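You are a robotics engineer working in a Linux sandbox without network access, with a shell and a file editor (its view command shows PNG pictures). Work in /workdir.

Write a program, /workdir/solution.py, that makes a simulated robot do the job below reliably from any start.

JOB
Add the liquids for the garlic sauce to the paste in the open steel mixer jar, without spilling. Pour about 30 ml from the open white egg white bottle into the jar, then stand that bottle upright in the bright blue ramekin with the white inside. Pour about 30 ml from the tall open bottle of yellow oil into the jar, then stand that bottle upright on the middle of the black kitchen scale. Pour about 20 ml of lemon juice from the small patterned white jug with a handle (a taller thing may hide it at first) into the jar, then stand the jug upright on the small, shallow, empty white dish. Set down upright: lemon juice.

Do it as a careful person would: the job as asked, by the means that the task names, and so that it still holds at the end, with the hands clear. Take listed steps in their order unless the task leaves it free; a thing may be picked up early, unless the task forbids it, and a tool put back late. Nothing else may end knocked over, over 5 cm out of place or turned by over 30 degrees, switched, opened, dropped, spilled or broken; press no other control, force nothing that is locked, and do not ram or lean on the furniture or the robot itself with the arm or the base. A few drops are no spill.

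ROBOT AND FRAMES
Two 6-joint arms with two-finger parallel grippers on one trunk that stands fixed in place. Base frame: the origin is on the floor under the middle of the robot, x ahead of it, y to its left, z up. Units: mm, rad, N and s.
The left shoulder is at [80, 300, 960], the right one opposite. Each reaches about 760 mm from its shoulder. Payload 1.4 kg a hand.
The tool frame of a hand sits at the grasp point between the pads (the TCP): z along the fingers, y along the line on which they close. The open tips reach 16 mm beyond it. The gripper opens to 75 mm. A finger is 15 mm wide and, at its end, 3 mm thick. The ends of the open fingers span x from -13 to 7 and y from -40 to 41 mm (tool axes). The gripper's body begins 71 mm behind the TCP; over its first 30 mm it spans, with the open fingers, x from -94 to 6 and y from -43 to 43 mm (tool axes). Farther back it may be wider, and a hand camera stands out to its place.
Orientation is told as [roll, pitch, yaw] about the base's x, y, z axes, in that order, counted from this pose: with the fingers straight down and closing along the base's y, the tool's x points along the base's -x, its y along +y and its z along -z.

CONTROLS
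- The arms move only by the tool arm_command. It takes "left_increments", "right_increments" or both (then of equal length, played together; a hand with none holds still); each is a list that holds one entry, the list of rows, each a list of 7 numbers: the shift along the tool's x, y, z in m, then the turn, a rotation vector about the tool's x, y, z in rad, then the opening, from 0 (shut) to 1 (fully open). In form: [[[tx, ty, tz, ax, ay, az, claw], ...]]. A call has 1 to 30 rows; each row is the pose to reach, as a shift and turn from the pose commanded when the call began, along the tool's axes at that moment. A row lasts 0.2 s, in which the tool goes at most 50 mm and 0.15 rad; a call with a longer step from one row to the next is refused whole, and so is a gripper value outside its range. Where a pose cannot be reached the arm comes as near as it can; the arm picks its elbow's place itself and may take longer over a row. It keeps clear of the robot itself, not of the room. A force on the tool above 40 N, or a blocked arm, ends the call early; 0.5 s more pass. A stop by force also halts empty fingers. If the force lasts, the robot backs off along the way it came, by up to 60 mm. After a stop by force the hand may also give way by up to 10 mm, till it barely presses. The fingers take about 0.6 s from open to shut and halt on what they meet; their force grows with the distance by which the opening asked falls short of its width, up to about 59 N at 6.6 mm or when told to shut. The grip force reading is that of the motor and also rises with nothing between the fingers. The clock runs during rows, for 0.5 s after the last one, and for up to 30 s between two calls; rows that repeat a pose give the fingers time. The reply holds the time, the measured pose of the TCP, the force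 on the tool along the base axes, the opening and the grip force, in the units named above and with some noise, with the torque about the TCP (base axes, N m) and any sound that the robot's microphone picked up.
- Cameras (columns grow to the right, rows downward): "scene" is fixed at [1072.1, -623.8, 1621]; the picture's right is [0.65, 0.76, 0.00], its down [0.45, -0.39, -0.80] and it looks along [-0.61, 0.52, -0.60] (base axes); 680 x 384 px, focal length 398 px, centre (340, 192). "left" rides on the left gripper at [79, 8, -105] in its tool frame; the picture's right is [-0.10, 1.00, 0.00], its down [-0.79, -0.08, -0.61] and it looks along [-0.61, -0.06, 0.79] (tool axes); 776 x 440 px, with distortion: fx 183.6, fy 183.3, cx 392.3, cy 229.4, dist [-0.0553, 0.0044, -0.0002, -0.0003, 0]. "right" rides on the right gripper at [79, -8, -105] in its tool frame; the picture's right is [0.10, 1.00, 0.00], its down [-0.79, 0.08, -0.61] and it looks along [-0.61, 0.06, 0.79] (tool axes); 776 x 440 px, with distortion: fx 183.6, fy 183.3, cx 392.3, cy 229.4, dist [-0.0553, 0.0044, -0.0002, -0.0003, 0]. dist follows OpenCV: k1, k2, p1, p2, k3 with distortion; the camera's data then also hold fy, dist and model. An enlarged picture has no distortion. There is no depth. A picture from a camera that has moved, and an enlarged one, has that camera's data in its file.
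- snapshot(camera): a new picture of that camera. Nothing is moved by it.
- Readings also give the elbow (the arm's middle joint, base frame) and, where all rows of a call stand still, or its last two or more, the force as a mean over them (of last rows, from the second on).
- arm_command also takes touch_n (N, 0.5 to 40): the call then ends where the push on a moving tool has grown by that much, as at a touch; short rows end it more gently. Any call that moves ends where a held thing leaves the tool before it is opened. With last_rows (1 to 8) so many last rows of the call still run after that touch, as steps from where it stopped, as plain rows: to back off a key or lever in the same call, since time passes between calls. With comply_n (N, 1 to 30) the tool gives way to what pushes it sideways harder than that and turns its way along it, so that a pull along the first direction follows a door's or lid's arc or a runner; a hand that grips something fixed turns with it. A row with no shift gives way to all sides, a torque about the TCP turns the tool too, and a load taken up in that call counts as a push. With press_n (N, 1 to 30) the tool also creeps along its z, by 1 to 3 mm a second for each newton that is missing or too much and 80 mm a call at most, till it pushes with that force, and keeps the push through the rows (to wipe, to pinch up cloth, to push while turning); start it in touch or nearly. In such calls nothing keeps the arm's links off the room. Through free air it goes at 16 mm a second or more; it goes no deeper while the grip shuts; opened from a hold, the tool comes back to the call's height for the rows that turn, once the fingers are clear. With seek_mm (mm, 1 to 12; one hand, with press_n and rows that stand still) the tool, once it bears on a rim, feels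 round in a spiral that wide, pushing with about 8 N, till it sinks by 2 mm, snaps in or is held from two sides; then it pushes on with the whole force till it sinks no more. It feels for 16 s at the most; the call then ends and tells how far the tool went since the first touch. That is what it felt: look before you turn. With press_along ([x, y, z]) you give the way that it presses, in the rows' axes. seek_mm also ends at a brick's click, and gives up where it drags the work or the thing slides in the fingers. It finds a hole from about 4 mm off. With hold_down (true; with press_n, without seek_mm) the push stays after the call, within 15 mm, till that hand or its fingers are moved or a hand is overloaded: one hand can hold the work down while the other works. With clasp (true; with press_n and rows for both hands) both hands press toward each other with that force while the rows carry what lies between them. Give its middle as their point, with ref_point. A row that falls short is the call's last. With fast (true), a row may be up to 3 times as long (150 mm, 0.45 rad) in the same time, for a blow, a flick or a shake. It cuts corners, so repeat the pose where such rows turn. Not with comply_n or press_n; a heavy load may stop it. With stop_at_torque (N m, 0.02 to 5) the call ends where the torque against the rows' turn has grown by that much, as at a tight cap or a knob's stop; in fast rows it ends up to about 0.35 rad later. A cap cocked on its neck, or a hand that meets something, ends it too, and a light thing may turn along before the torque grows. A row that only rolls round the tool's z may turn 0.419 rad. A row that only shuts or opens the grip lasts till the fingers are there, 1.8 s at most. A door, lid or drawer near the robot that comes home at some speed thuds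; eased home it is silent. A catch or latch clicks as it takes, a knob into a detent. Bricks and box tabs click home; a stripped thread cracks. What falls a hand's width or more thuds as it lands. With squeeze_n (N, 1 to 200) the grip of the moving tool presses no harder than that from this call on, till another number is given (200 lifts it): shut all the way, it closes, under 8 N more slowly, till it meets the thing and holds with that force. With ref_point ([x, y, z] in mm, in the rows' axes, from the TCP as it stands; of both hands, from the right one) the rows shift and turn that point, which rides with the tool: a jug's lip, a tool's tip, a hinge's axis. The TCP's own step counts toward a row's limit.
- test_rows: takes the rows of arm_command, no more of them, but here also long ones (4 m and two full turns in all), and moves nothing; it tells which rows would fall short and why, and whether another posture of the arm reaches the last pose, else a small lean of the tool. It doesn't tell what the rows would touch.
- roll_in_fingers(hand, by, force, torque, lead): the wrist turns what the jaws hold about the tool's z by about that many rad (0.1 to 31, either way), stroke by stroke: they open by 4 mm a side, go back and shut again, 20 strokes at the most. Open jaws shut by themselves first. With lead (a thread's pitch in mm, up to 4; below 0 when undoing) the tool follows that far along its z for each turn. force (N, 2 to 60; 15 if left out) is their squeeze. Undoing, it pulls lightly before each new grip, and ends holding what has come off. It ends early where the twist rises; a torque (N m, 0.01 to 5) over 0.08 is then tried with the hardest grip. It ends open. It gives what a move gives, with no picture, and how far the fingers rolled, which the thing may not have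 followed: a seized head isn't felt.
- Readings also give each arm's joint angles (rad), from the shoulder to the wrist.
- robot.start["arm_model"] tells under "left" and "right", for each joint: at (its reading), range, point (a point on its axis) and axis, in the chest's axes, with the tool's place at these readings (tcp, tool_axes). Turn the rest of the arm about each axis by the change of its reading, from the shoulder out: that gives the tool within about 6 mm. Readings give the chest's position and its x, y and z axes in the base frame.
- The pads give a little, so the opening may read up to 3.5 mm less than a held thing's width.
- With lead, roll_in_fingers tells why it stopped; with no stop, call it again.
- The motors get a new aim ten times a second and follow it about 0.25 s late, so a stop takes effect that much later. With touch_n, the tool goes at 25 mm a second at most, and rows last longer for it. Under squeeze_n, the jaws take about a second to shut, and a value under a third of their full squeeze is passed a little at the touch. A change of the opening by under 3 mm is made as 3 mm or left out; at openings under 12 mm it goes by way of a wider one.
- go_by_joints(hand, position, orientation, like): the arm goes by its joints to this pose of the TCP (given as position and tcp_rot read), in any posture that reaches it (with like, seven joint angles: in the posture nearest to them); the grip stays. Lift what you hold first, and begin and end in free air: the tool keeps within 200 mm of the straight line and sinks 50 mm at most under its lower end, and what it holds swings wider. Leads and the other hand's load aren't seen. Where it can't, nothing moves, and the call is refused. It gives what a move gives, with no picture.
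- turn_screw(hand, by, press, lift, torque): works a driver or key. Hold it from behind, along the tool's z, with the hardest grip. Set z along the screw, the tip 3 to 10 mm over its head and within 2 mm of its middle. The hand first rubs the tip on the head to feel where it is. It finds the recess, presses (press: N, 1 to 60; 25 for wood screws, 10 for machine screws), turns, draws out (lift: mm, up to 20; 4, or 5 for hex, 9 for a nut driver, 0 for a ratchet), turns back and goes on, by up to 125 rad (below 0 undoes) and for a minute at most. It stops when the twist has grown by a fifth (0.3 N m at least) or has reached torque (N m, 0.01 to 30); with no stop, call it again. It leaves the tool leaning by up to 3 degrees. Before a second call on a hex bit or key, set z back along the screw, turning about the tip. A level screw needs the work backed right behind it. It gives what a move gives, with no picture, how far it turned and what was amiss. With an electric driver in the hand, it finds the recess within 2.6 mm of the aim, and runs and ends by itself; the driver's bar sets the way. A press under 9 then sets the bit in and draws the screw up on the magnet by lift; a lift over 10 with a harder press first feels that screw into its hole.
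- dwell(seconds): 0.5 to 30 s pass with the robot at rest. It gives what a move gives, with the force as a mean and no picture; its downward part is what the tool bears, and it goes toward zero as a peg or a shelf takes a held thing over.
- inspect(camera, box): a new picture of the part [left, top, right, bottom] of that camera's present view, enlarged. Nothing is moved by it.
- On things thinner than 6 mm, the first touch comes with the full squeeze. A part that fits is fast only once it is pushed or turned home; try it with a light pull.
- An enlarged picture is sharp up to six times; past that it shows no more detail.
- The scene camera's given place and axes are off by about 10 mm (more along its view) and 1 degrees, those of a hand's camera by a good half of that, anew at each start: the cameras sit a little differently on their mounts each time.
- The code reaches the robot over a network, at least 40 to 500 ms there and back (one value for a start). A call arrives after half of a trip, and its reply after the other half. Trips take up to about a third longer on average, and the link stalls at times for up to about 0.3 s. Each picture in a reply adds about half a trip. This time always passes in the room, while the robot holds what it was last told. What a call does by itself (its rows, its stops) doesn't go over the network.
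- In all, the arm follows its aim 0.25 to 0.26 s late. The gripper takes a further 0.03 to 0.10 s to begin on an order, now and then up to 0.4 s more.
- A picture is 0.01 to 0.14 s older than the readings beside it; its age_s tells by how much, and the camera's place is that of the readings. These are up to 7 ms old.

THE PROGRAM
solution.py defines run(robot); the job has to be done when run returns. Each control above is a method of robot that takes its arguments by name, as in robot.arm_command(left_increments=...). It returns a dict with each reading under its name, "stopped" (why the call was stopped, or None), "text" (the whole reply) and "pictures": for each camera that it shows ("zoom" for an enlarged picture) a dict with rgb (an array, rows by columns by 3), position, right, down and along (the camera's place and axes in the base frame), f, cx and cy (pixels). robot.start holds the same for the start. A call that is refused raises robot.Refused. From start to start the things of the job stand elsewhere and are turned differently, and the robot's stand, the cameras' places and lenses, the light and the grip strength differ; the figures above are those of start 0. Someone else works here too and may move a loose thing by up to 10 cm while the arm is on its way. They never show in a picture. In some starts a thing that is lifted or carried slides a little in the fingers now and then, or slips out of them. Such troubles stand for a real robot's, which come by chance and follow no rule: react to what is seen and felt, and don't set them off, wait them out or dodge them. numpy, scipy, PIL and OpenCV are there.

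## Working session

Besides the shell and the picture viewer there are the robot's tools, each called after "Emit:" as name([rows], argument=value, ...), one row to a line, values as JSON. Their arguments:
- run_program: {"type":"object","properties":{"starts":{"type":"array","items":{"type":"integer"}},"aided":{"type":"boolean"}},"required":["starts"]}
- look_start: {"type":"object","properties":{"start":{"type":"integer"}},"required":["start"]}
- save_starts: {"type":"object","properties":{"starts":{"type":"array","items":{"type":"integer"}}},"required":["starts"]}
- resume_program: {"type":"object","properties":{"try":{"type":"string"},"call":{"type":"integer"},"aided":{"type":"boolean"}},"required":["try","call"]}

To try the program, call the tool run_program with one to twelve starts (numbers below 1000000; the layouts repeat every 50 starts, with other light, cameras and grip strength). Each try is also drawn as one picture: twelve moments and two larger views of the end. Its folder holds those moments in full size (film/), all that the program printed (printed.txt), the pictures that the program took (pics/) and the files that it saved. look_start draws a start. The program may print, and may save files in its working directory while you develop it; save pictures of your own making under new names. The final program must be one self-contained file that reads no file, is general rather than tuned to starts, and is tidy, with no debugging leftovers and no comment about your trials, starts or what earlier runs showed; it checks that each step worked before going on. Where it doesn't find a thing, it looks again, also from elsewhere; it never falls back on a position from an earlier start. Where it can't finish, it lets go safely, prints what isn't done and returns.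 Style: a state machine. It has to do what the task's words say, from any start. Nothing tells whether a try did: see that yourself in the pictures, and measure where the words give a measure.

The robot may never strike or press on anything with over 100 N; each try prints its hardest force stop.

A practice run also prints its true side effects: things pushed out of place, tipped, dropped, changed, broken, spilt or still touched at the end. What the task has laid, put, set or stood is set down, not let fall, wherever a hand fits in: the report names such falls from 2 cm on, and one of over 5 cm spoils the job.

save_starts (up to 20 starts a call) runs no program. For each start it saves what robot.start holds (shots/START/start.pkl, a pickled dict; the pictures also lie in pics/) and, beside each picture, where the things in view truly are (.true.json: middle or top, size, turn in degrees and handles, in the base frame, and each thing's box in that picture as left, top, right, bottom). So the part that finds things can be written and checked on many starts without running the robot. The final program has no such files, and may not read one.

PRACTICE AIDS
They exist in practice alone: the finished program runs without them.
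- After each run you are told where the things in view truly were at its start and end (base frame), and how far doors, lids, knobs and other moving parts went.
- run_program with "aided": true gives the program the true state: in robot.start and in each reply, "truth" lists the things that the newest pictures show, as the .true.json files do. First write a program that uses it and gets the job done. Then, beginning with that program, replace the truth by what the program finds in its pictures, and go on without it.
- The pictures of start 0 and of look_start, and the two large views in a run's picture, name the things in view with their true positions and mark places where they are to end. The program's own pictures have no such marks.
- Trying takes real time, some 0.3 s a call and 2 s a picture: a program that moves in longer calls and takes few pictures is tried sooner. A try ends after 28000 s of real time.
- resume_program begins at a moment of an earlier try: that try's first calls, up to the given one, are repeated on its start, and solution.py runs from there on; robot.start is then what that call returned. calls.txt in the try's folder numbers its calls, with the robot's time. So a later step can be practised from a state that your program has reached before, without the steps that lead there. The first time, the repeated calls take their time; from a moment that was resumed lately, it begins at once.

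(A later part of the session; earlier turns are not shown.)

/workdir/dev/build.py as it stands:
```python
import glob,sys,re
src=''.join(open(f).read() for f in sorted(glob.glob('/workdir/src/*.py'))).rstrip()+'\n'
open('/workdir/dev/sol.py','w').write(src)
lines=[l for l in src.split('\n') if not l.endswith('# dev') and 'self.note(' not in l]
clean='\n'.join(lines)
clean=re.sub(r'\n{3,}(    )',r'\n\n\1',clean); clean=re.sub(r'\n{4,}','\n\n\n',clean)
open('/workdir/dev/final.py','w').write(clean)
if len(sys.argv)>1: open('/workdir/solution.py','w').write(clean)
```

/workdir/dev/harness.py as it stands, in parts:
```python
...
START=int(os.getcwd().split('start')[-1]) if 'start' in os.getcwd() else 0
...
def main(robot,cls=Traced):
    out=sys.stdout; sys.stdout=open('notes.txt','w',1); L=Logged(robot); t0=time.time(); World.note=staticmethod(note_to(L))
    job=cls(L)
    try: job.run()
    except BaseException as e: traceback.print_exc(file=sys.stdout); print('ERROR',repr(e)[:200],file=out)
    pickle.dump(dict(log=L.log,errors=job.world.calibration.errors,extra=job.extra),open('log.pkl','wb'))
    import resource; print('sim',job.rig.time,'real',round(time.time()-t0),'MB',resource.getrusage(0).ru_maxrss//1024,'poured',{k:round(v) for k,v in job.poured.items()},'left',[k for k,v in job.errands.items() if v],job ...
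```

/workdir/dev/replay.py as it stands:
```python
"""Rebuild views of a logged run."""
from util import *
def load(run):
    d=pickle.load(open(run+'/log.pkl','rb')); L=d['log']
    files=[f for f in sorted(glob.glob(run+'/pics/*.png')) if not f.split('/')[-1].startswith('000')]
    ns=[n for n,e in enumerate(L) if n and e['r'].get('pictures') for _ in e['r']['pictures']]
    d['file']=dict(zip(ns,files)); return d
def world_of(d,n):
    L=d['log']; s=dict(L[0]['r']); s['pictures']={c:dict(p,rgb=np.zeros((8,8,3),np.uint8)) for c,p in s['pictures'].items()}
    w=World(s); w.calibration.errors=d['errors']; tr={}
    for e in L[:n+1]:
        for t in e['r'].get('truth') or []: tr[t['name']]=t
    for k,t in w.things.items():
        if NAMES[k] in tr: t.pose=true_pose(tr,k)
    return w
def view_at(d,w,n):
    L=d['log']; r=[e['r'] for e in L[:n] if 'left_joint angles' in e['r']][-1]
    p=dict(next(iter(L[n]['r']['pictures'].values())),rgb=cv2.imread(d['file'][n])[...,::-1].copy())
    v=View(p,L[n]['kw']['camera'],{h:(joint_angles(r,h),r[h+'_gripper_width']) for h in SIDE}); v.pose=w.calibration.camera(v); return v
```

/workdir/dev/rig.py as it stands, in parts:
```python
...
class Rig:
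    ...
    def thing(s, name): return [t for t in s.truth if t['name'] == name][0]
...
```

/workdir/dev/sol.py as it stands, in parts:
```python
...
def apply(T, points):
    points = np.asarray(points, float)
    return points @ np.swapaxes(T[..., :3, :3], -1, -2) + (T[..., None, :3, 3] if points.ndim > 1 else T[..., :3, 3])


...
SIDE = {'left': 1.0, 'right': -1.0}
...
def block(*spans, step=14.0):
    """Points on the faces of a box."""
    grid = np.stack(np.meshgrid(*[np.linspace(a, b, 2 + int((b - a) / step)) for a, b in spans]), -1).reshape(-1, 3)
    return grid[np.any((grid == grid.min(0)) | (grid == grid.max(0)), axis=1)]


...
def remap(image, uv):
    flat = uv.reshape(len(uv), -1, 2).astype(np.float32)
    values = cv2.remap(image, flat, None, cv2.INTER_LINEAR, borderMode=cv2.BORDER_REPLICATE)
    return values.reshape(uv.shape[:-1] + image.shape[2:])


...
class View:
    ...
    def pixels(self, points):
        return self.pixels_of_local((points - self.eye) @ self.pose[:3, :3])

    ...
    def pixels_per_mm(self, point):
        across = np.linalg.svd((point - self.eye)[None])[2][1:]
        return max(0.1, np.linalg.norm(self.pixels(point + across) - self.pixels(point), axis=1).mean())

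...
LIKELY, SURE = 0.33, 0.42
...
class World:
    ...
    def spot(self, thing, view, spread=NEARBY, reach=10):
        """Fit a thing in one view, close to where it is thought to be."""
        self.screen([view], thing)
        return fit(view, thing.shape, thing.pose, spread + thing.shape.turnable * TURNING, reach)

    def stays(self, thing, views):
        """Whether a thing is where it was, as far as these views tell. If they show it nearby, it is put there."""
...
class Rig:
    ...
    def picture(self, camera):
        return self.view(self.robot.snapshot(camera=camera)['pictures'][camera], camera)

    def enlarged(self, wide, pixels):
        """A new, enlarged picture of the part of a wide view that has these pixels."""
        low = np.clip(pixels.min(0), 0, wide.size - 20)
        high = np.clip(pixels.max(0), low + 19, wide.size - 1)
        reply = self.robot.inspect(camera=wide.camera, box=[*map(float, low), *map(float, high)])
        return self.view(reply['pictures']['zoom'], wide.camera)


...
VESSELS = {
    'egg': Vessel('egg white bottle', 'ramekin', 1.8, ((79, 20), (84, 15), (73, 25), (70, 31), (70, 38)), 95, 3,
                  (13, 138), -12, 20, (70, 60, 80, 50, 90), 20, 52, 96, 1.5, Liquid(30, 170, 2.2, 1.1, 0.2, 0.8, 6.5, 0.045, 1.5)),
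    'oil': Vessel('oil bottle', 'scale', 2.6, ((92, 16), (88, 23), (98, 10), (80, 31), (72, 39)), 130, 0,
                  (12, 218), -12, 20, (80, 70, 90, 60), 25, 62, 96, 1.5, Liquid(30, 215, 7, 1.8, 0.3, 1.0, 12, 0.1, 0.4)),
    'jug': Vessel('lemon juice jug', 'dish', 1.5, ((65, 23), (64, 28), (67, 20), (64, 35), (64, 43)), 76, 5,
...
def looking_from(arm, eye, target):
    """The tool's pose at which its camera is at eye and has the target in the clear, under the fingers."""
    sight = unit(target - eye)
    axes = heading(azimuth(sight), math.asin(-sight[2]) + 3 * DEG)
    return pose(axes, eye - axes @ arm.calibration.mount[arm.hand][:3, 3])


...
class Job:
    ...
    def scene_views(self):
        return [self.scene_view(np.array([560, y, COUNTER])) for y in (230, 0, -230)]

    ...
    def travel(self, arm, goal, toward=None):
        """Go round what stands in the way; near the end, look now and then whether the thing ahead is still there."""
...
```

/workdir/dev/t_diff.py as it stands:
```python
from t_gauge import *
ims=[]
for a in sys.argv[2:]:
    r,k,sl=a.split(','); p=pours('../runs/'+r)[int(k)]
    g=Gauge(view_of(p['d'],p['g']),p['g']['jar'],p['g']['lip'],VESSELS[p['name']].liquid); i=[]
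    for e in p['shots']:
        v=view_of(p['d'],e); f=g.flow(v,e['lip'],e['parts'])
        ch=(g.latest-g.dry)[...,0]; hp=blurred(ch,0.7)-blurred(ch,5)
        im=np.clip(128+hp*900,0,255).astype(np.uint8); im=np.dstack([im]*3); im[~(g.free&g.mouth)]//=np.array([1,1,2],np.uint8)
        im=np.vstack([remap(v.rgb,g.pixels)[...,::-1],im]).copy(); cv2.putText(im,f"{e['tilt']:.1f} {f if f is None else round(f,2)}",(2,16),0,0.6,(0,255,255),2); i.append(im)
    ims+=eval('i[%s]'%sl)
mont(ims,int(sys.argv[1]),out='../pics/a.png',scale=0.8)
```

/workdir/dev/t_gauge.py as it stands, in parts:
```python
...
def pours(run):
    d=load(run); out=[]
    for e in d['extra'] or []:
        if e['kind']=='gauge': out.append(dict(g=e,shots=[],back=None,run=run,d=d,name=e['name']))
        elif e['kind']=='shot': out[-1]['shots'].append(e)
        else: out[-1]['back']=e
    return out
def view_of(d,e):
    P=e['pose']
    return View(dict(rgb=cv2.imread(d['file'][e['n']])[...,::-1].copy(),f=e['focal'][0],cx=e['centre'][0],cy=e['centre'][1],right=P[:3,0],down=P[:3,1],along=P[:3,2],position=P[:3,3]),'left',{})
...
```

```bash
cd /workdir; cat > dev/expt.py <<'E'
"""Pour experiments with weighing (development only)."""
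from harness import *
def read_scale(job,name):
    rig,arm,sc=job.rig,job.arm,job.things['scale']
    d=apply(sc.pose,[-85,0,18]); job.travel(arm,looking_from(arm,d+[-175,0,130],d+[0,0,45]))
    wide=rig.picture(arm.hand); m=job.world.spot(sc,wide); P=m.pose if m.score>LIKELY else sc.pose
    v=rig.enlarged(wide,wide.pixels(apply(P,block((-102,-68),(-36,36),(18,18.1)))))
    g=np.stack(np.meshgrid(np.arange(-66,-106,-.5),np.arange(38,-38,-.5),[18],indexing='ij'),-1)[:,:,0]
    cv2.imwrite(f'{name}.png',remap(v.rgb,v.pixels(apply(P,g)))[...,::-1])
class Expt(Traced):
    which='egg'; cycles=3
    def survey(self):
        n=super().survey()
        VESSELS['egg'].goal=VESSELS['jug'].goal='scale'
        self.errands={k:[] for k in VESSELS}; self.errands[self.which]=['place']
        if self.which=='jug': VESSELS['oil'].goal='dish'; self.errands['oil']=['place']
        self.estimates=[]
        return n
    def look_over(self):
        views=self.scene_views()+[self.rig.picture(hand) for hand in SIDE]
        for k in {self.thing.name,'jar','scale'}:
            if self.things[k] is not self.arm.held and self.things[k].pose is not None: self.world.stays(self.things[k],views)
    def release(self):
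        n=super().release()
        if self.thing.name!=self.which or self.errand: return n
        read_scale(self,f'w{self.weighings}'); self.weighings+=1
        self.estimates.append(round(self.poured[self.which],1)); self.poured[self.which]=0.0
        if self.weighings>self.cycles:
            self.troubles.append(('est',self.estimates[1:])); return None
        self.errands[self.which]=['pour','place']
        return n
E
cat > solution.py <<'E'
import sys; sys.path.insert(0,'/workdir/dev')
from expt import *
Expt.which={100:'egg',2:'oil',6:'jug',3:'jug'}[START]
def run(robot): main(robot,Expt)
E
python3 dev/build.py
```

```text
(no output)
```

Emit:
run_program(starts=[100,2,6,3], aided=true)

```text
start 100: the program ran to its end; ended at 196 s after 264 calls; force stops 0; side effects: egg white bottle tipped; egg white bottle is still touched; picture: runs/022_start100/film.png
truly, at the start (base frame, mm): egg white bottle middle [506.0, 76.0, 969.0], turned -94.0 degrees; steel mixer jar middle [654.0, -20.0, 986.0], turned -180.0 degrees; ramekin middle [509.0, 238.0, 923.0], turned 171.0 degrees; oil bottle middle [620.0, -162.0, 1009.0], turned 151.0 degrees; kitchen scale pan top [598.0, -350.0, 918.0], turned -90.0 degrees; lemon juice jug middle [730.0, -225.0, 940.0], turned -90.0 degrees; dip dish middle [494.0, -175.0, 913.0], turned -171.0 degrees; kitchen scale tare button middle [494.0, -405.0, 919.0], slid to -0.0 (shut 0.0, open 2.0); kitchen scale middle [580.0, -350.0, 909.0], turned -90.0 degrees; egg white bottle cap middle [550.0, 350.0, 908.0], turned -90.0 degrees; lid clip middle [510.0, 591.0, 918.0], turned to 0.0 degrees (shut 0.0, open 95.0); top drawer middle [689.0, -58.0, 779.0], slid to 0.0 (shut 0.0, open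 475.0); lid clip middle [636.0, 534.0, 918.0], turned to 0.0 degrees (shut 0.0, open 95.0); salt pot middle [750.0, -515.0, 920.0], turned -90.0 degrees; domed lid middle [590.0, 600.0, 950.0], turned -90.0 degrees; small feed cap middle [590.0, 600.0, 1004.0], turned -90.0 degrees
truly, at the end (base frame, mm): egg white bottle middle [702.0, -103.0, 1099.0], turned -147.0 degrees; steel mixer jar middle [654.0, -21.0, 986.0], turned 180.0 degrees; ramekin middle [509.0, 238.0, 923.0], turned 171.0 degrees; oil bottle middle [620.0, -162.0, 1009.0], turned 151.0 degrees; kitchen scale pan top [598.0, -350.0, 918.0], turned -90.0 degrees; lemon juice jug middle [730.0, -225.0, 940.0], turned -90.0 degrees; dip dish middle [494.0, -175.0, 913.0], turned -171.0 degrees; speed dial middle [762.0, 103.0, 970.0], turned to 0.0 degrees (shut 0.0, open 120.0); drive coupler middle [850.0, 150.0, 1075.0], turned to -0.0 degrees (shut 0.0, open 360.0); mixer grinder middle [850.0, 150.0, 998.0], turned -90.0 degrees; egg white bottle cap middle [550.0, 350.0, 908.0], turned -90.0 degrees; top drawer middle [689.0, -58.0, 779.0], slid to 0.0 (shut 0.0, open 475.0); floral mug middle [911.0, -305.0, 940.0], turned -70.0 degrees; blue dot plastic beaker middle [1011.0, -185.0, 1041.0], turned -90.0 degrees; kitchen scale middle [580.0, -350.0, 909.0], turned -90.0 degrees; wire drying rack middle [992.0, -268.0, 949.0], turned -120.0 degrees
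truly, parts that move: kitchen scale tare button slides from 0 (shut) to 2 (open) mm: -0 at the start, -0 to -0 on the way, -0 at the end; lid clip turns from 0 (shut) to 95 (open) degrees: 0 at the start, 0 to 0 on the way, 0 at the end; top drawer slides from 0 (shut) to 475 (open) mm: 0 at the start, 0 to 0 on the way, 0 at the end; lid clip turns from 0 (shut) to 95 (open) degrees: 0 at the start, 0 to 0 on the way, 0 at the end; whipping rotor turns from 0 (shut) to 360 (open) degrees: -0 at the start, -0 to -0 on the way, -0 at the end; speed dial turns from 0 (shut) to 120 (open) degrees: 0 at the start, 0 to 0 on the way, 0 at the end; overload reset button slides from 0 (shut) to 3 (open) mm: -0 at the start, -0 to -0 on the way, -0 at the end; lid clip turns from 0 (shut) to 95 (open) degrees: 0 at the start, 0 to 0 on the way, 0 at the end
sim 162.4 real 1532 MB 387 poured {'egg': 18, 'oil': 0, 'jug': 0} left ['egg'] ["154 pour: the jar's mouth is out of sight", '157 tip_back: only about 18 ml have run from the egg white bottle', '164 carry_to_jar: no free way for the right hand', '170 carry_to_jar: no free way for the right hand', '176 carry_to_jar: no free way for the right hand', '182 carry_to_jar: no free way for the right hand', '188 carry_to_jar: no free way for the right hand', '194 carry_to_jar: no free way for the right hand', '200 carry_to_jar: no free way for the right hand', '206 carry_to_jar: no free way for the right hand', '212 carry_to_jar: no free way for the right hand', '218 carry_to_jar: no free way for the right hand', '224 carry_to_jar: no free way for the right hand', '230 carry_to_jar: no free way for the right hand', '236 carry_to_jar: no free way for the right hand', '243 carry_to_goal: no free way for the right hand', '250 carry_to_goal: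 no free way for the right hand', '257 carry_to_goal: no free way for the right hand', '264 carry_to_goal: no free way for the right hand']

start 2: the program ran to its end; ended at 398 s after 524 calls; force stops 0; side effects: none; picture: runs/022_start2/film.png
truly, at the start (base frame, mm): egg white bottle middle [507.0, 181.0, 969.0], turned -60.0 degrees; steel mixer jar middle [554.0, -20.0, 986.0], turned -180.0 degrees; ramekin middle [568.0, 311.0, 923.0], turned -142.0 degrees; oil bottle middle [537.0, -210.0, 1009.0], turned -100.0 degrees; kitchen scale pan top [498.0, -350.0, 918.0], turned -90.0 degrees; lemon juice jug middle [630.0, -225.0, 940.0], turned -90.0 degrees; dip dish middle [387.0, -150.0, 913.0], turned -177.0 degrees; kitchen scale tare button middle [394.0, -405.0, 919.0], slid to -0.0 (shut 0.0, open 2.0); egg white bottle cap middle [450.0, 350.0, 908.0], turned -90.0 degrees; kitchen scale middle [480.0, -350.0, 909.0], turned -90.0 degrees; lid clip middle [410.0, 591.0, 918.0], turned to 0.0 degrees (shut 0.0, open 95.0); lid clip middle [536.0, 534.0, 918.0], turned to 0.0 degrees (shut 0.0, open 95.0); domed lid middle [490.0, 600.0, 950.0], turned -90.0 degrees; small feed cap middle [490.0, 600.0, 1004.0], turned -90.0 degrees; top drawer middle [589.0, -58.0, 779.0], slid to 0.0 (shut 0.0, open 475.0); salt pot middle [650.0, -515.0, 920.0], turned -90.0 degrees
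truly, at the end (base frame, mm): egg white bottle middle [507.0, 181.0, 969.0], turned -60.0 degrees; steel mixer jar middle [554.0, -20.0, 986.0], turned -180.0 degrees; ramekin middle [568.0, 311.0, 923.0], turned -142.0 degrees; oil bottle middle [504.0, -350.0, 1027.0], turned -112.0 degrees; kitchen scale pan top [498.0, -350.0, 918.0], turned -90.0 degrees; lemon juice jug middle [630.0, -225.0, 940.0], turned -90.0 degrees; dip dish middle [387.0, -150.0, 913.0], turned -177.0 degrees; kitchen scale tare button middle [394.0, -405.0, 919.0], slid to -0.0 (shut 0.0, open 2.0); kitchen scale middle [480.0, -350.0, 909.0], turned -90.0 degrees; egg white bottle cap middle [450.0, 350.0, 908.0], turned -90.0 degrees; small feed cap middle [490.0, 600.0, 1004.0], turned -90.0 degrees; lid clip middle [536.0, 534.0, 918.0], turned to 0.0 degrees (shut 0.0, open 95.0); domed lid middle [490.0, 600.0, 950.0], turned -90.0 degrees; salt pot middle [650.0, -515.0, 920.0], turned -90.0 degrees; speed dial middle [662.0, 103.0, 970.0], turned to 0.0 degrees (shut 0.0, open 120.0)
truly, parts that move: kitchen scale tare button slides from 0 (shut) to 2 (open) mm: -0 at the start, -0 to -0 on the way, -0 at the end; lid clip turns from 0 (shut) to 95 (open) degrees: 0 at the start, 0 to 0 on the way, 0 at the end; lid clip turns from 0 (shut) to 95 (open) degrees: 0 at the start, 0 to 0 on the way, 0 at the end; top drawer slides from 0 (shut) to 475 (open) mm: 0 at the start, 0 to 0 on the way, 0 at the end; speed dial turns from 0 (shut) to 120 (open) degrees: 0 at the start, 0 to 0 on the way, 0 at the end; overload reset button slides from 0 (shut) to 3 (open) mm: -0 at the start, -0 to -0 on the way, -0 at the end; drive coupler turns from 0 (shut) to 360 (open) degrees: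 -0 at the start, -0 to -0 on the way, -0 at the end; lid clip turns from 0 (shut) to 95 (open) degrees: 0 at the start, 0 to 0 on the way, 0 at the end
sim 397.7 real 3970 MB 520 poured {'egg': 0, 'oil': 0, 'jug': 0} left [] [('est', [30.3, 29.5, 29.4])]

start 6: the program ran to its end; ended at 374 s after 427 calls; force stops 0; side effects: lemon jug tipped; spilled 57 ml or g; something was spilt; picture: runs/022_start6/film.png
truly, at the start (base frame, mm): egg white bottle middle [556.0, 177.0, 969.0], turned -76.0 degrees; steel mixer jar middle [554.0, -20.0, 986.0], turned -180.0 degrees; ramekin middle [560.0, 290.0, 923.0], turned 144.0 degrees; oil bottle middle [539.0, -185.0, 1009.0], turned 62.0 degrees; kitchen scale pan top [498.0, -350.0, 918.0], turned -90.0 degrees; lemon juice jug middle [649.0, -241.0, 940.0], turned 81.0 degrees; dip dish middle [409.0, -174.0, 913.0], turned -168.0 degrees; egg white bottle cap middle [450.0, 350.0, 908.0], turned -90.0 degrees; kitchen scale middle [480.0, -350.0, 909.0], turned -90.0 degrees; lid clip middle [410.0, 591.0, 918.0], turned to 0.0 degrees (shut 0.0, open 95.0); lid clip middle [536.0, 534.0, 918.0], turned to 0.0 degrees (shut 0.0, open 95.0); domed lid middle [490.0, 600.0, 950.0], turned -90.0 degrees; small feed cap middle [490.0, 600.0, 1004.0], turned -90.0 degrees; top drawer middle [589.0, -58.0, 779.0], slid to 0.0 (shut 0.0, open 475.0); salt pot middle [650.0, -515.0, 920.0], turned -90.0 degrees; speed dial middle [662.0, 103.0, 970.0], turned to 0.0 degrees (shut 0.0, open 120.0)
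truly, at the end (base frame, mm): egg white bottle middle [556.0, 177.0, 969.0], turned -76.0 degrees; steel mixer jar middle [554.0, -20.0, 986.0], turned -180.0 degrees; ramekin middle [560.0, 290.0, 923.0], turned 144.0 degrees; oil bottle middle [408.0, -175.0, 1018.0], turned 57.0 degrees; kitchen scale pan top [498.0, -350.0, 918.0], turned -90.0 degrees; lemon juice jug middle [546.0, -327.0, 941.0], turned -69.0 degrees; dip dish middle [409.0, -174.0, 913.0], turned -168.0 degrees; kitchen scale tare button middle [394.0, -405.0, 919.0], slid to -0.0 (shut 0.0, open 2.0); egg white bottle cap middle [450.0, 350.0, 908.0], turned -90.0 degrees; kitchen scale middle [480.0, -350.0, 909.0], turned -90.0 degrees; small feed cap middle [490.0, 600.0, 1004.0], turned -90.0 degrees; lid clip middle [410.0, 591.0, 918.0], turned to 0.0 degrees (shut 0.0, open 95.0); lid clip middle [536.0, 534.0, 918.0], turned to 0.0 degrees (shut 0.0, open 95.0); domed lid middle [490.0, 600.0, 950.0], turned -90.0 degrees; salt pot middle [650.0, -515.0, 920.0], turned -90.0 degrees; speed dial middle [662.0, 103.0, 970.0], turned to 0.0 degrees (shut 0.0, open 120.0)
truly, parts that move: lid clip turns from 0 (shut) to 95 (open) degrees: 0 at the start, 0 to 0 on the way, 0 at the end; lid clip turns from 0 (shut) to 95 (open) degrees: 0 at the start, 0 to 0 on the way, 0 at the end; top drawer slides from 0 (shut) to 475 (open) mm: 0 at the start, 0 to 0 on the way, 0 at the end; speed dial turns from 0 (shut) to 120 (open) degrees: 0 at the start, 0 to 0 on the way, 0 at the end; kitchen scale tare button slides from 0 (shut) to 2 (open) mm: -0 at the start, -0 to -0 on the way, -0 at the end; drive coupler turns from 0 (shut) to 360 (open) degrees: -0 at the start, -0 to -0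 on the way, -0 at the end; overload reset button slides from 0 (shut) to 3 (open) mm: -0 at the start, -0 to -0 on the way, -0 at the end; lid clip turns from 0 (shut) to 95 (open) degrees: 0 at the start, 0 to 0 on the way, 0 at the end
sim 374.2 real 2852 MB 408 poured {'egg': 0, 'oil': 0, 'jug': 19} left ['jug'] ['389 release: the jug is not where it was', '399 search: not found: jug', '409 search: not found: jug', '419 search: not found: jug']

start 3: the program ran to its end; ended at 412 s after 412 calls; force stops 0; side effects: none; picture: runs/022_start3/film.png
truly, at the start (base frame, mm): egg white bottle middle [419.0, 245.0, 969.0], turned -5.0 degrees; steel mixer jar middle [527.0, 11.0, 986.0], turned -179.0 degrees; ramekin middle [574.0, 319.0, 923.0], turned -45.0 degrees; oil bottle middle [572.0, -130.0, 1009.0], turned 97.0 degrees; kitchen scale pan top [498.0, -350.0, 918.0], turned -90.0 degrees; lemon juice jug middle [639.0, -228.0, 940.0], turned -88.0 degrees; dip dish middle [420.0, -148.0, 913.0], turned 36.0 degrees; kitchen scale tare button middle [394.0, -405.0, 919.0], slid to -0.0 (shut 0.0, open 2.0); egg white bottle cap middle [450.0, 350.0, 908.0], turned -90.0 degrees; kitchen scale middle [480.0, -350.0, 909.0], turned -90.0 degrees; lid clip middle [410.0, 591.0, 918.0], turned to 0.0 degrees (shut 0.0, open 95.0); lid clip middle [536.0, 534.0, 918.0], turned to 0.0 degrees (shut 0.0, open 95.0); domed lid middle [490.0, 600.0, 950.0], turned -90.0 degrees; small feed cap middle [490.0, 600.0, 1004.0], turned -90.0 degrees; top drawer middle [589.0, -58.0, 779.0], slid to 0.0 (shut 0.0, open 475.0); salt pot middle [650.0, -515.0, 920.0], turned -90.0 degrees
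truly, at the end (base frame, mm): egg white bottle middle [419.0, 245.0, 969.0], turned -5.0 degrees; steel mixer jar middle [527.0, 11.0, 986.0], turned -179.0 degrees; ramekin middle [574.0, 319.0, 923.0], turned -45.0 degrees; oil bottle middle [423.0, -147.0, 1017.0], turned 81.0 degrees; kitchen scale pan top [498.0, -350.0, 918.0], turned -90.0 degrees; lemon juice jug middle [514.0, -359.0, 958.0], turned -45.0 degrees; dip dish middle [420.0, -148.0, 913.0], turned 36.0 degrees; kitchen scale tare button middle [394.0, -405.0, 919.0], slid to -0.0 (shut 0.0, open 2.0); kitchen scale middle [480.0, -350.0, 909.0], turned -90.0 degrees; egg white bottle cap middle [450.0, 350.0, 908.0], turned -90.0 degrees; small feed cap middle [490.0, 600.0, 1004.0], turned -90.0 degrees; lid clip middle [410.0, 591.0, 918.0], turned to 0.0 degrees (shut 0.0, open 95.0); lid clip middle [536.0, 534.0, 918.0], turned to 0.0 degrees (shut 0.0, open 95.0); domed lid middle [490.0, 600.0, 950.0], turned -90.0 degrees; salt pot middle [650.0, -515.0, 920.0], turned -90.0 degrees; speed dial middle [662.0, 103.0, 970.0], turned to 0.0 degrees (shut 0.0, open 120.0)
truly, parts that move: kitchen scale tare button slides from 0 (shut) to 2 (open) mm: -0 at the start, -0 to -0 on the way, -0 at the end; lid clip turns from 0 (shut) to 95 (open) degrees: 0 at the start, 0 to 0 on the way, 0 at the end; lid clip turns from 0 (shut) to 95 (open) degrees: 0 at the start, 0 to 0 on the way, 0 at the end; top drawer slides from 0 (shut) to 475 (open) mm: 0 at the start, 0 to 0 on the way, 0 at the end; speed dial turns from 0 (shut) to 120 (open) degrees: 0 at the start, 0 to 0 on the way, 0 at the end; whipping rotor turns from 0 (shut) to 360 (open) degrees: -0 at the start, -0 to -0 on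 the way, -0 at the end; drive coupler turns from 0 (shut) to 360 (open) degrees: -0 at the start, -0 to -0 on the way, -0 at the end; lid clip turns from 0 (shut) to 95 (open) degrees: 0 at the start, 0 to 0 on the way, 0 at the end
sim 411.3 real 2370 MB 389 poured {'egg': 0, 'oil': 0, 'jug': 0} left [] [('est', [19.0, 20.1, 18.9])]
```

```bash
cd /workdir; python3 - <<'E'
import cv2,glob,numpy as np
rows=[]
for r in ['022_start100','022_start2','022_start6','022_start3']:
    ims=[cv2.resize(cv2.imread(f),None,fx=1.5,fy=1.5) for f in sorted(glob.glob(f'runs/{r}/w*.png'))]
    ims+=[np.zeros_like(ims[0])]*(4-len(ims)); rows.append(np.hstack(ims))
cv2.imwrite('pics/a.png',np.vstack(rows))
E
sed -n '/tip_over/,$p' runs/022_start100/notes.txt | head -60 | cut -c1-170; cat dev/t_z.py dev/mont.py
```

```text
101 STATE tip_over 120.10
103 held [0.61 0.37 0.23 0.20] 0.97 [ 3.5  3.2 -1.2  3.3 -3.   0. ] 0.66 53.70
103 SLID [ 0.8 -0.2  0.3] [ 3.1 -3.3  1.7]
105 watch 0.58 0.65 [-0.2  3.5  2.   0.1 -0.7  3.6]
106 STATE pour 125.40
108    t 127.30 cmd 58.00 tilt 57.78 flow 0.00 model 0.01 poured 0.03 fill 167.94 rows 97
110    t 129.20 cmd 61.00 tilt 61.60 flow 0.00 model 0.00 poured 0.01 fill 166.86 rows 97
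112    t 130.90 cmd 64.00 tilt 64.49 flow 0.00 model 0.01 poured 0.00 fill 165.70 rows 97
114    t 132.70 cmd 67.00 tilt 67.66 flow 0.00 model 0.01 poured 0.01 fill 163.71 rows 97
116    t 134.40 cmd 70.00 tilt 70.42 flow 0.00 model 0.02 poured 0.01 fill 160.68 rows 97
118    t 136.00 cmd 72.24 tilt 73.04 flow 0.00 model 0.05 poured 0.03 fill 155.88 rows 81
120    t 137.30 cmd 73.65 tilt 74.12 flow 0.00 model 0.03 poured 0.02 fill 152.58 rows 73
122    t 138.70 cmd 74.84 tilt 75.68 flow 0.00 model 0.07 poured 0.03 fill 147.09 rows 53
124    t 139.70 cmd 75.79 tilt 76.52 flow 0.00 model 0.05 poured 0.02 fill 143.08 rows 49
126    t 140.60 cmd 76.68 tilt 77.59 flow 0.00 model 0.08 poured 0.02 fill 137.87 rows 49
128    t 141.60 cmd 77.49 tilt 78.36 flow 0.71 model 1.52 poured 0.44 fill 157.62 rows 43
130    t 142.50 cmd 77.53 tilt 78.36 flow 0.00 model 0.74 poured 1.08 fill 156.34 rows 43
132    t 143.50 cmd 77.86 tilt 78.81 flow 0.23 model 1.96 poured 1.98 fill 156.79 rows 40
134    t 144.40 cmd 77.94 tilt 78.81 flow 0.00 model 1.23 poured 3.12 fill 156.35 rows 40
136    t 145.60 cmd 78.21 tilt 79.26 flow 0.76 model 2.10 poured 4.86 fill 156.68 rows 34
138    t 146.50 cmd 78.25 tilt 79.33 flow 0.00 model 1.71 poured 6.20 fill 156.67 rows 33
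140    t 147.50 cmd 78.37 tilt 79.33 flow 0.00 model 1.04 poured 7.61 fill 156.60 rows 33
142    t 148.40 cmd 78.67 tilt 79.63 flow 0.35 model 1.72 poured 8.58 fill 156.70 rows 33
144    t 149.40 cmd 78.79 tilt 79.63 flow 0.00 model 1.07 poured 9.99 fill 156.70 rows 33
146    t 150.30 cmd 79.07 tilt 79.63 flow 0.00 model 0.72 poured 10.82 fill 156.67 rows 33
148    t 151.30 cmd 79.47 tilt 80.28 flow 5.33 model 2.95 poured 12.07 fill 156.45 rows 32
150    t 152.20 cmd 79.47 tilt 80.28 flow 0.00 model 1.78 poured 14.08 fill 156.51 rows 32
152    t 153.20 cmd 79.57 tilt 80.28 flow 0.00 model 1.02 poured 15.57 fill 156.53 rows 32
pour: the jar's mouth is out of sight
154 STATE recover 154.20
154 STATE tip_back 154.20
157    REACH right hand out of reach, approached as f row 7 (row 7: the arm is stretched; short by 15.0 mm and 0.087 rad)
157 poured 17.50
tip back: only about 18 ml have run from the egg white bottle
157 STATE recover 159.10
158 held [0.62 0.36 0.28 0.23] 0.98 [-4.7 -4.9  1.9 -6.2  5.3 -0. ] 0.10 53.70
158 SLID [-0.2 -0.4 -0.6] [-6.3  4.2 -2. ]
158 STATE choose 159.10
158 STATE carry_to_jar 159.10
164 stays jar 0.22 [0.47 0.49 0.59 0.45] [0.54 0.53 0.79 0.32]
164 stays scale 0.77 [0.80 0.69] [0.79 0.87]
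164 pour 5.78 129.27 15 20 aside 80.00
carry to jar: no free way for the right hand
164 STATE recover 162.40
165 held [0.61 0.61 0.27 0.21] 0.98 [ 0.1 -0.3  0.5 -1.   0.  -0. ] 0.10 53.70
165 STATE choose 162.40
165 STATE carry_to_jar 162.40
170 stays jar 0.22 [0.47 0.49 0.59 0.44] [0.54 0.53 0.79 0.32]
170 stays scale 0.76 [0.80 0.68] [0.79 0.87]
170 pour 5.78 129.27 15 20 aside 80.00
carry to jar: no free way for the right hand
170 STATE recover 162.40
171 held [0.62 0.62 0.27 0.21] 0.98 [ 0.1 -0.4  0.4 -1.1  0.1 -0. ] 0.10 53.70
171 STATE choose 162.40
171 STATE carry_to_jar 162.40
176 stays jar 0.23 [0.47 0.49 0.60 0.45] [0.54 0.52 0.79 0.32]
176 stays scale 0.76 [0.80 0.68] [0.79 0.87]
176 pour 5.78 129.27 15 20 aside 80.00
carry to jar: no free way for the right hand
176 STATE recover 162.40
from replay import *
import sys
ims=[]
for a in sys.argv[3:]:
    r,ns=a.split(':'); d=load('../runs/'+r)
    for n in eval('['+ns+']'):
        im=cv2.imread(d['file'][n])
        if d['log'][n]['kw']['camera']!='scene': im=im[::-1,::-1].copy()
        cv2.putText(im,f'{r[-7:]} {n}',(4,26),0,0.9,(0,255,255),2); ims.append(im)
mont(ims,int(sys.argv[1]),out='../pics/a.png',scale=float(sys.argv[2]))
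import sys, glob, numpy as np, cv2
def mont(files, cols=2, out='pics/a.png', scale=1.0, crop=None, label=True):
    ims=[cv2.imread(f) if isinstance(f,str) else f for f in files]
    if crop: ims=[i[crop[1]:crop[3],crop[0]:crop[2]] for i in ims]
    if scale!=1: ims=[cv2.resize(i,None,fx=scale,fy=scale,interpolation=cv2.INTER_AREA if scale<1 else cv2.INTER_CUBIC) for i in ims]
    H=max(i.shape[0] for i in ims); W=max(i.shape[1] for i in ims)
    rows=(len(ims)+cols-1)//cols
    M=np.zeros((rows*H,cols*W,3),np.uint8)
    for k,i in enumerate(ims):
        y,x=k//cols*H,k%cols*W
        M[y:y+i.shape[0],x:x+i.shape[1]]=i
        if label and isinstance(files[k],str): cv2.putText(M,files[k].split('/')[-1][:-4][:9],(x+2,y+12),0,0.4,(0,255,255),1)
    cv2.imwrite(out,M)
if __name__=='__main__':
    run=sorted(glob.glob(f'runs/{sys.argv[1]}*'))[-1]
    ids=[]
    for a in sys.argv[2].split(','):
        if '-' in a:
            p=a.split('-'); ids+=range(int(p[0]),int(p[1])+1,int(p[2]) if len(p)>2 else 1)
        else: ids.append(int(a))
    files=[f for i in ids for f in sorted(glob.glob(f'{run}/pics/{i:03d}_*.png'))]
    mont(files,int(sys.argv[3]) if len(sys.argv)>3 else 2,scale=float(sys.argv[4]) if len(sys.argv)>4 else 1,crop=eval(sys.argv[5]) if len(sys.argv)>5 else None)
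```

View /workdir/pics/a.png

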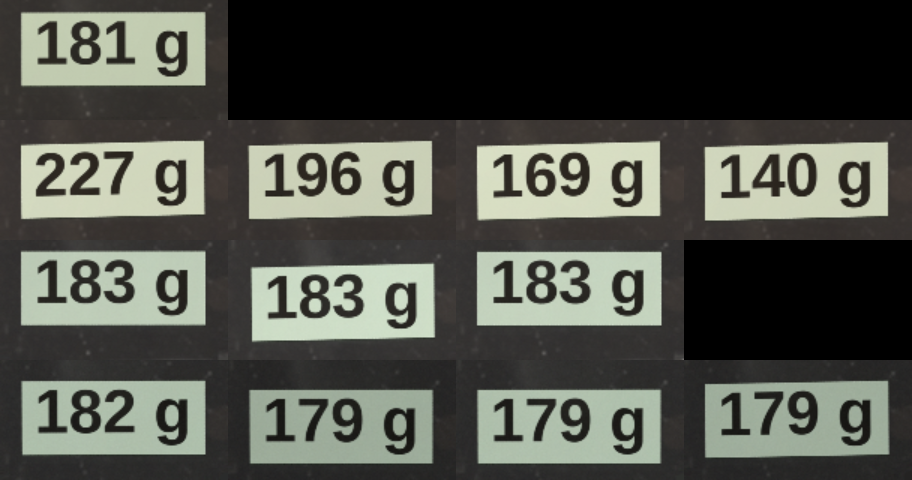

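```bash
cd /workdir; for r in 022_start6 022_start3; do echo $r; grep -E '^ *[0-9]+    t |pour |watch|SLID' runs/$r/notes.txt | head -36 | cut -c1-120; done; cd dev; python3 t_diff.py 8 022_start6,0,0:8 022_start3,0,0:8
```

```text
022_start6
 58 SLID [-0.8 -2.   0.6] [-1.7  1.5  2.2]
144 pour 7.90 118.35 15 20 aside 61.00
151 SLID [  2.6 -10.4  -0.9] [-1.2 -0.9  2.7]
153 SLID [-2.5 10.4  1.8] [ 2.9  1.7 -2.4]
155 watch 0.53 0.84 [-1.1 -9.7  0.8 -0.4 -0.5  2.6]
156 STATE pour 159.80
158    t 161.70 cmd 53.00 tilt 52.54 flow 28.56 model 3.16 poured 5.91 fill 103.25 rows 156
160    t 162.70 cmd 53.00 tilt 52.66 flow 27.21 model 1.73 poured 9.77 fill 105.73 rows 156
162    t 163.60 cmd 53.00 tilt 52.66 flow 29.53 model 1.07 poured 12.22 fill 107.41 rows 156
164    t 164.60 cmd 53.09 tilt 52.66 flow 27.31 model 0.69 poured 14.26 fill 108.94 rows 156
166    t 165.50 cmd 53.51 tilt 53.02 flow 26.71 model 0.79 poured 15.54 fill 109.82 rows 156
168    t 166.50 cmd 53.90 tilt 53.27 flow 40.53 model 0.74 poured 16.74 fill 110.37 rows 150
170    t 167.40 cmd 54.47 tilt 53.90 flow 37.87 model 1.08 poured 17.50 fill 110.52 rows 150
172    t 168.30 cmd 54.76 tilt 53.93 flow 38.40 model 0.73 poured 18.50 fill 110.80 rows 150
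174    t 169.30 cmd 54.92 tilt 54.27 flow 43.24 model 0.75 poured 19.30 fill 110.94 rows 150
184 SLID [22.9 14.3  7.1] [ 0.8 -0.2 -1.6]
229 pour 3.18 133.58 15 45 aside 69.00
238 SLID [ 1.6 -0.8 -2.2] [ 1.9 -1.6  2.1]
240 watch 0.59 0.79 [ 3.1 -6.3  0.4 -0.6 -0.5  4. ]
241 STATE pour 233.30
243    t 235.20 cmd 53.00 tilt 52.84 flow 0.35 model 0.83 poured 0.54 fill 89.76 rows 186
245    t 236.20 cmd 53.00 tilt 52.84 flow 1.23 model 0.92 poured 2.95 fill 97.39 rows 186
247    t 237.30 cmd 53.27 tilt 52.84 flow 2.53 model 0.65 poured 5.60 fill 99.69 rows 186
249    t 238.30 cmd 53.88 tilt 53.33 flow 1.75 model 0.89 poured 6.91 fill 100.51 rows 186
251    t 239.30 cmd 54.35 tilt 53.85 flow 2.65 model 1.05 poured 7.96 fill 100.74 rows 186
253    t 240.30 cmd 54.75 tilt 54.24 flow 2.31 model 1.03 poured 8.83 fill 100.72 rows 186
255    t 241.20 cmd 55.18 tilt 54.71 flow 4.05 model 1.14 poured 9.49 fill 100.57 rows 186
257    t 242.20 cmd 55.52 tilt 55.10 flow 2.12 model 1.09 poured 10.37 fill 100.43 rows 186
259    t 243.10 cmd 55.93 tilt 55.63 flow 2.65 model 1.28 poured 11.05 fill 100.26 rows 186
261    t 244.10 cmd 56.29 tilt 55.63 flow 3.01 model 0.71 poured 11.99 fill 100.27 rows 186
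263    t 245.10 cmd 56.93 tilt 56.35 flow 5.44 model 1.25 poured 12.57 fill 100.06 rows 186
265    t 246.10 cmd 57.38 tilt 56.83 flow 5.57 model 1.33 poured 13.46 fill 99.88 rows 186
267    t 247.10 cmd 57.76 tilt 57.17 flow 4.65 model 1.14 poured 14.43 fill 99.77 rows 186
269    t 248.20 cmd 58.25 tilt 57.81 flow 6.61 model 1.44 poured 15.44 fill 99.62 rows 186
271    t 249.20 cmd 58.56 tilt 58.17 flow 4.76 model 1.28 poured 16.49 fill 99.53 rows 186
273    t 250.10 cmd 58.95 tilt 58.17 flow 6.71 model 0.73 poured 17.31 fill 99.62 rows 186
022_start3
 83 SLID [ 3.6 -1.1 -3.9] [-0.3 -4.3  0.6]
133 pour 3.14 137.48 15 45 aside 69.00
144 watch 0.58 0.83 [ 4.  -4.9  0.1 -0.6 -0.6  0.5]
145 STATE pour 167.50
147    t 169.70 cmd 53.00 tilt 52.50 flow 0.00 model 0.01 poured 0.02 fill 68.85 rows 185
149    t 171.60 cmd 56.00 tilt 55.36 flow 0.00 model 0.02 poured 0.01 fill 67.53 rows 185
151    t 173.50 cmd 58.62 tilt 58.31 flow 0.75 model 1.49 poured 0.75 fill 83.73 rows 185
153    t 174.70 cmd 58.62 tilt 58.31 flow 0.81 model 0.79 poured 2.47 fill 84.69 rows 185
155    t 175.80 cmd 59.06 tilt 59.03 flow 1.00 model 1.38 poured 3.30 fill 84.70 rows 185
157    t 177.00 cmd 59.21 tilt 58.97 flow 0.00 model 0.58 poured 4.41 fill 84.62 rows 185
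159    t 178.10 cmd 59.96 tilt 59.56 flow 1.71 model 1.07 poured 4.91 fill 84.44 rows 185
161    t 179.20 cmd 60.43 tilt 60.31 flow 3.98 model 1.66 poured 5.76 fill 84.10 rows 185
163    t 180.40 cmd 60.61 tilt 60.31 flow 4.15 model 0.72 poured 6.83 fill 83.90 rows 185
165    t 181.50 cmd 61.29 tilt 60.93 flow 4.00 model 1.28 poured 7.37 fill 83.62 rows 185
167    t 182.60 cmd 61.67 tilt 60.93 flow 3.50 model 0.64 poured 8.16 fill 83.50 rows 185
169    t 183.80 cmd 62.41 tilt 61.92 flow 6.68 model 1.80 poured 9.03 fill 83.28 rows 185
171    t 184.90 cmd 62.53 tilt 61.92 flow 6.14 model 0.86 poured 10.19 fill 83.21 rows 185
173    t 186.00 cmd 63.10 tilt 62.66 flow 4.19 model 1.62 poured 11.10 fill 83.10 rows 185
175    t 187.20 cmd 63.28 tilt 62.64 flow 3.99 model 0.69 poured 12.32 fill 83.10 rows 185
177    t 188.30 cmd 63.94 tilt 63.39 flow 4.79 model 1.55 poured 13.15 fill 83.01 rows 185
179    t 189.50 cmd 64.17 tilt 64.06 flow 6.25 model 1.78 poured 14.72 fill 82.94 rows 185
181    t 190.60 cmd 64.26 tilt 63.98 flow 6.06 model 0.74 poured 15.89 fill 82.98 rows 185
183    t 191.70 cmd 64.85 tilt 63.97 flow 6.93 model 0.43 poured 16.47 fill 83.09 rows 185
185    t 192.80 cmd 65.72 tilt 65.43 flow 8.39 model 2.64 poured 17.47 fill 82.98 rows 185
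242 pour 3.34 122.66 0 45 aside 77.00
253 watch 0.58 0.71 [ 2.6 -1.2 -5.5 -0.8 -0.6  0.6]
254 STATE pour 267.90
256    t 270.20 cmd 53.00 tilt 52.84 flow 10.92 model 2.64 poured 6.54 fill 102.93 rows 144
258    t 271.30 cmd 53.00 tilt 52.79 flow 12.30 model 1.35 poured 10.03 fill 105.32 rows 144
260    t 272.40 cmd 53.00 tilt 52.79 flow 10.87 model 0.80 poured 12.58 fill 107.16 rows 144
262    t 273.60 cmd 53.31 tilt 53.44 flow 13.58 model 1.06 poured 14.12 fill 107.87 rows 144
264    t 274.70 cmd 53.50 tilt 53.44 flow 12.45 model 0.64 poured 15.67 fill 108.73 rows 144
266    t 275.80 cmd 54.15 tilt 54.03 flow 13.18 model 0.92 poured 16.59 fill 108.98 rows 144
268    t 277.10 cmd 54.59 tilt 54.67 flow 12.89 model 1.04 poured 17.75 fill 108.99 rows 144
270    t 278.20 cmd 54.85 tilt 54.63 flow 12.72 model 0.61 poured 18.83 fill 109.34 rows 144
272    t 279.30 cmd 55.02 tilt 55.04 flow 15.44 model 0.73 poured 19.51 fill 109.40 rows 144
```

View /workdir/pics/a.png

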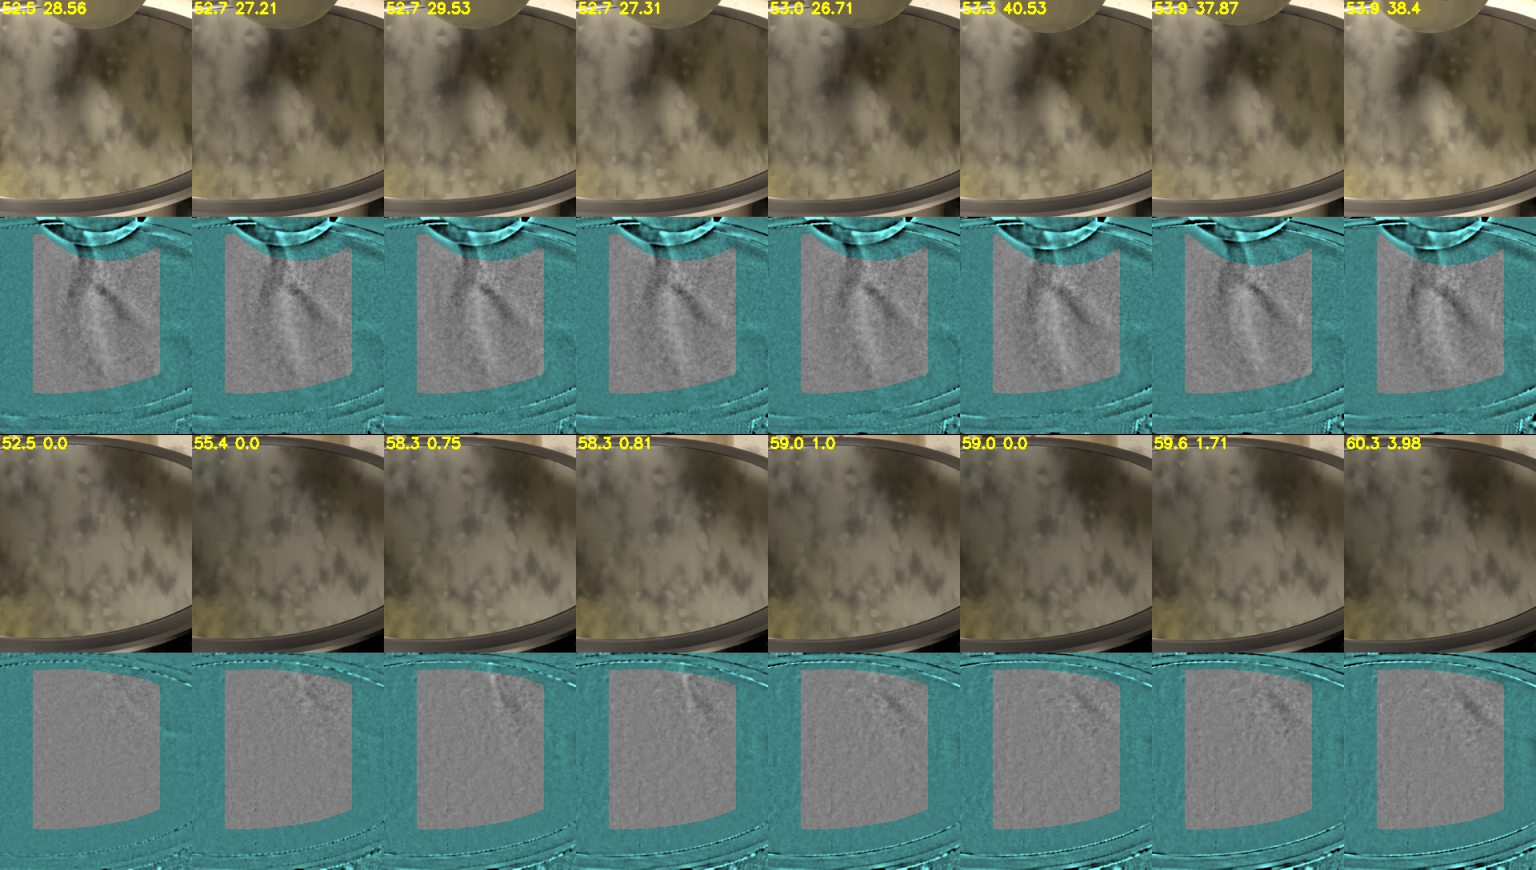

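```bash
cd /workdir/dev; cat > t_list.py <<'E'
from t_gauge import *
import glob
for r in sorted(glob.glob('../runs/02*')):
    try: P=pours(r)
    except Exception as e: print(r,'ERR',e); continue
    for k,p in enumerate(P):
        S=p['shots']
        if not S: continue
        v=view_of(p['d'],p['g'])
        print(r[8:],k,p['name'],len(S),f"tilt {S[0]['tilt']:.0f}-{S[-1]['tilt']:.1f}",v.rgb.shape[:2],f"px/mm {v.pixels_per_mm(p['g']['lip']):.2f}",'dt %.2f'%np.median(np.diff([s['t'] for s in S])),' '.join('%.1f'%(s['flow'] or 0) for s in S[-14:]))
E
python3 t_list.py
```

```text
020_start3 0 jug 13 tilt 52-69.3 (443, 776) px/mm 4.20 dt 1.10 0.9 0.0 0.0 0.0 1.2 1.3 0.3 1.6 3.0 0.8 1.9 1.4 0.9
020_start3 1 jug 16 tilt 52-75.7 (443, 776) px/mm 4.14 dt 1.10 0.0 0.0 0.0 0.0 0.9 1.6 0.8 1.7 0.3 0.1 7.1 1.6 1.1 1.4
020_start51 0 egg 21 tilt 60-83.4 (443, 776) px/mm 4.23 dt 0.90 0.0 3.7 2.2 0.0 1.6 2.3 0.8 3.0 1.5 0.9 1.4 1.4 0.1 1.2
020_start51 1 egg 27 tilt 60-87.5 (443, 776) px/mm 4.24 dt 0.90 1.2 1.1 0.3 1.1 0.0 1.4 0.7 0.6 0.7 0.0 0.0 0.6 0.8 0.9
021_start10 0 egg 15 tilt 60-77.9 (443, 776) px/mm 4.08 dt 1.30 0.0 0.0 0.0 0.3 4.7 0.0 4.8 0.8 1.0 2.5 4.2 2.0 0.0 1.2
021_start10 1 oil 22 tilt 68-89.2 (443, 776) px/mm 3.58 dt 1.30 0.0 0.5 2.1 1.6 0.9 0.5 1.0 1.1 1.6 1.3 0.7 0.9 2.0 0.5
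021_start10 2 jug 25 tilt 52-87.0 (443, 776) px/mm 4.17 dt 1.30 0.0 0.1 0.5 0.1 0.5 0.3 0.0 0.6 0.0 0.2 0.6 0.1 0.0 0.0
021_start10 3 jug 7 tilt 52-69.0 (443, 776) px/mm 4.40 dt 2.00 0.0 0.0 0.0 0.0 0.0 0.0 0.0
021_start10 4 jug 5 tilt 51-63.0 (443, 776) px/mm 4.17 dt 2.00 0.0 0.0 0.0 0.0 0.0
021_start2 0 egg 20 tilt 60-79.4 (443, 776) px/mm 3.34 dt 1.00 18.0 0.4 1.3 23.8 19.5 18.4 20.3 18.8 20.8 18.3 21.1 20.0 0.1 17.6
021_start28 0 egg 17 tilt 60-82.0 (443, 776) px/mm 3.59 dt 1.85 0.0 0.0 0.0 0.0 1.6 0.5 0.7 0.9 0.0 1.2 1.7 2.9 0.4 2.1
021_start28 1 oil 17 tilt 68-87.7 (443, 776) px/mm 3.69 dt 1.85 0.0 0.0 0.0 0.0 1.6 2.0 0.6 0.6 3.0 0.6 0.5 1.1 1.0 1.4
021_start28 2 jug 22 tilt 52-79.7 (443, 776) px/mm 3.94 dt 1.80 0.0 0.0 0.5 0.0 1.0 1.3 0.1 0.2 0.2 0.3 0.7 0.0 0.8 0.0
021_start5 0 egg 19 tilt 60-78.1 (443, 776) px/mm 3.74 dt 1.50 0.7 0.8 0.0 0.2 1.4 1.0 1.5 1.2 1.3 1.4 0.9 1.8 1.9 1.3
022_start100 0 egg 23 tilt 58-80.3 (443, 776) px/mm 3.82 dt 1.00 0.0 0.7 0.0 0.2 0.0 0.8 0.0 0.0 0.4 0.0 0.0 5.3 0.0 0.0
022_start2 0 oil 33 tilt 68-88.7 (443, 776) px/mm 3.69 dt 0.90 0.1 0.0 0.2 0.6 0.4 0.6 0.2 0.9 0.6 0.8 0.2 0.2 0.3 1.9
022_start2 1 oil 40 tilt 68-89.2 (443, 776) px/mm 3.69 dt 0.90 0.7 0.6 0.6 0.7 0.8 0.4 0.7 0.6 0.8 0.2 0.4 0.4 0.6 0.9
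022_start2 2 oil 44 tilt 68-90.8 (443, 776) px/mm 3.74 dt 1.00 0.7 0.5 0.7 0.7 1.2 0.6 0.8 0.5 0.2 0.8 1.4 0.9 1.2 0.3
022_start3 0 jug 20 tilt 52-65.4 (443, 776) px/mm 4.15 dt 1.10 1.7 4.0 4.2 4.0 3.5 6.7 6.1 4.2 4.0 4.8 6.2 6.1 6.9 8.4
022_start3 1 jug 9 tilt 53-55.0 (443, 776) px/mm 3.84 dt 1.10 10.9 12.3 10.9 13.6 12.5 13.2 12.9 12.7 15.4
022_start3 2 jug 20 tilt 53-61.3 (443, 776) px/mm 3.84 dt 1.10 2.6 1.4 1.0 1.2 1.6 0.9 2.2 2.3 5.2 2.6 2.2 3.1 1.4 0.0
022_start6 0 jug 9 tilt 53-54.3 (443, 776) px/mm 4.27 dt 0.95 28.6 27.2 29.5 27.3 26.7 40.5 37.9 38.4 43.2
022_start6 1 jug 17 tilt 53-59.0 (443, 776) px/mm 4.14 dt 1.00 1.8 2.6 2.3 4.1 2.1 2.7 3.0 5.4 5.6 4.6 6.6 4.8 6.7 5.2
022_start6 2 jug 7 tilt 52-53.9 (443, 776) px/mm 4.21 dt 0.95 15.0 13.2 15.2 15.6 16.6 15.6 17.8
```

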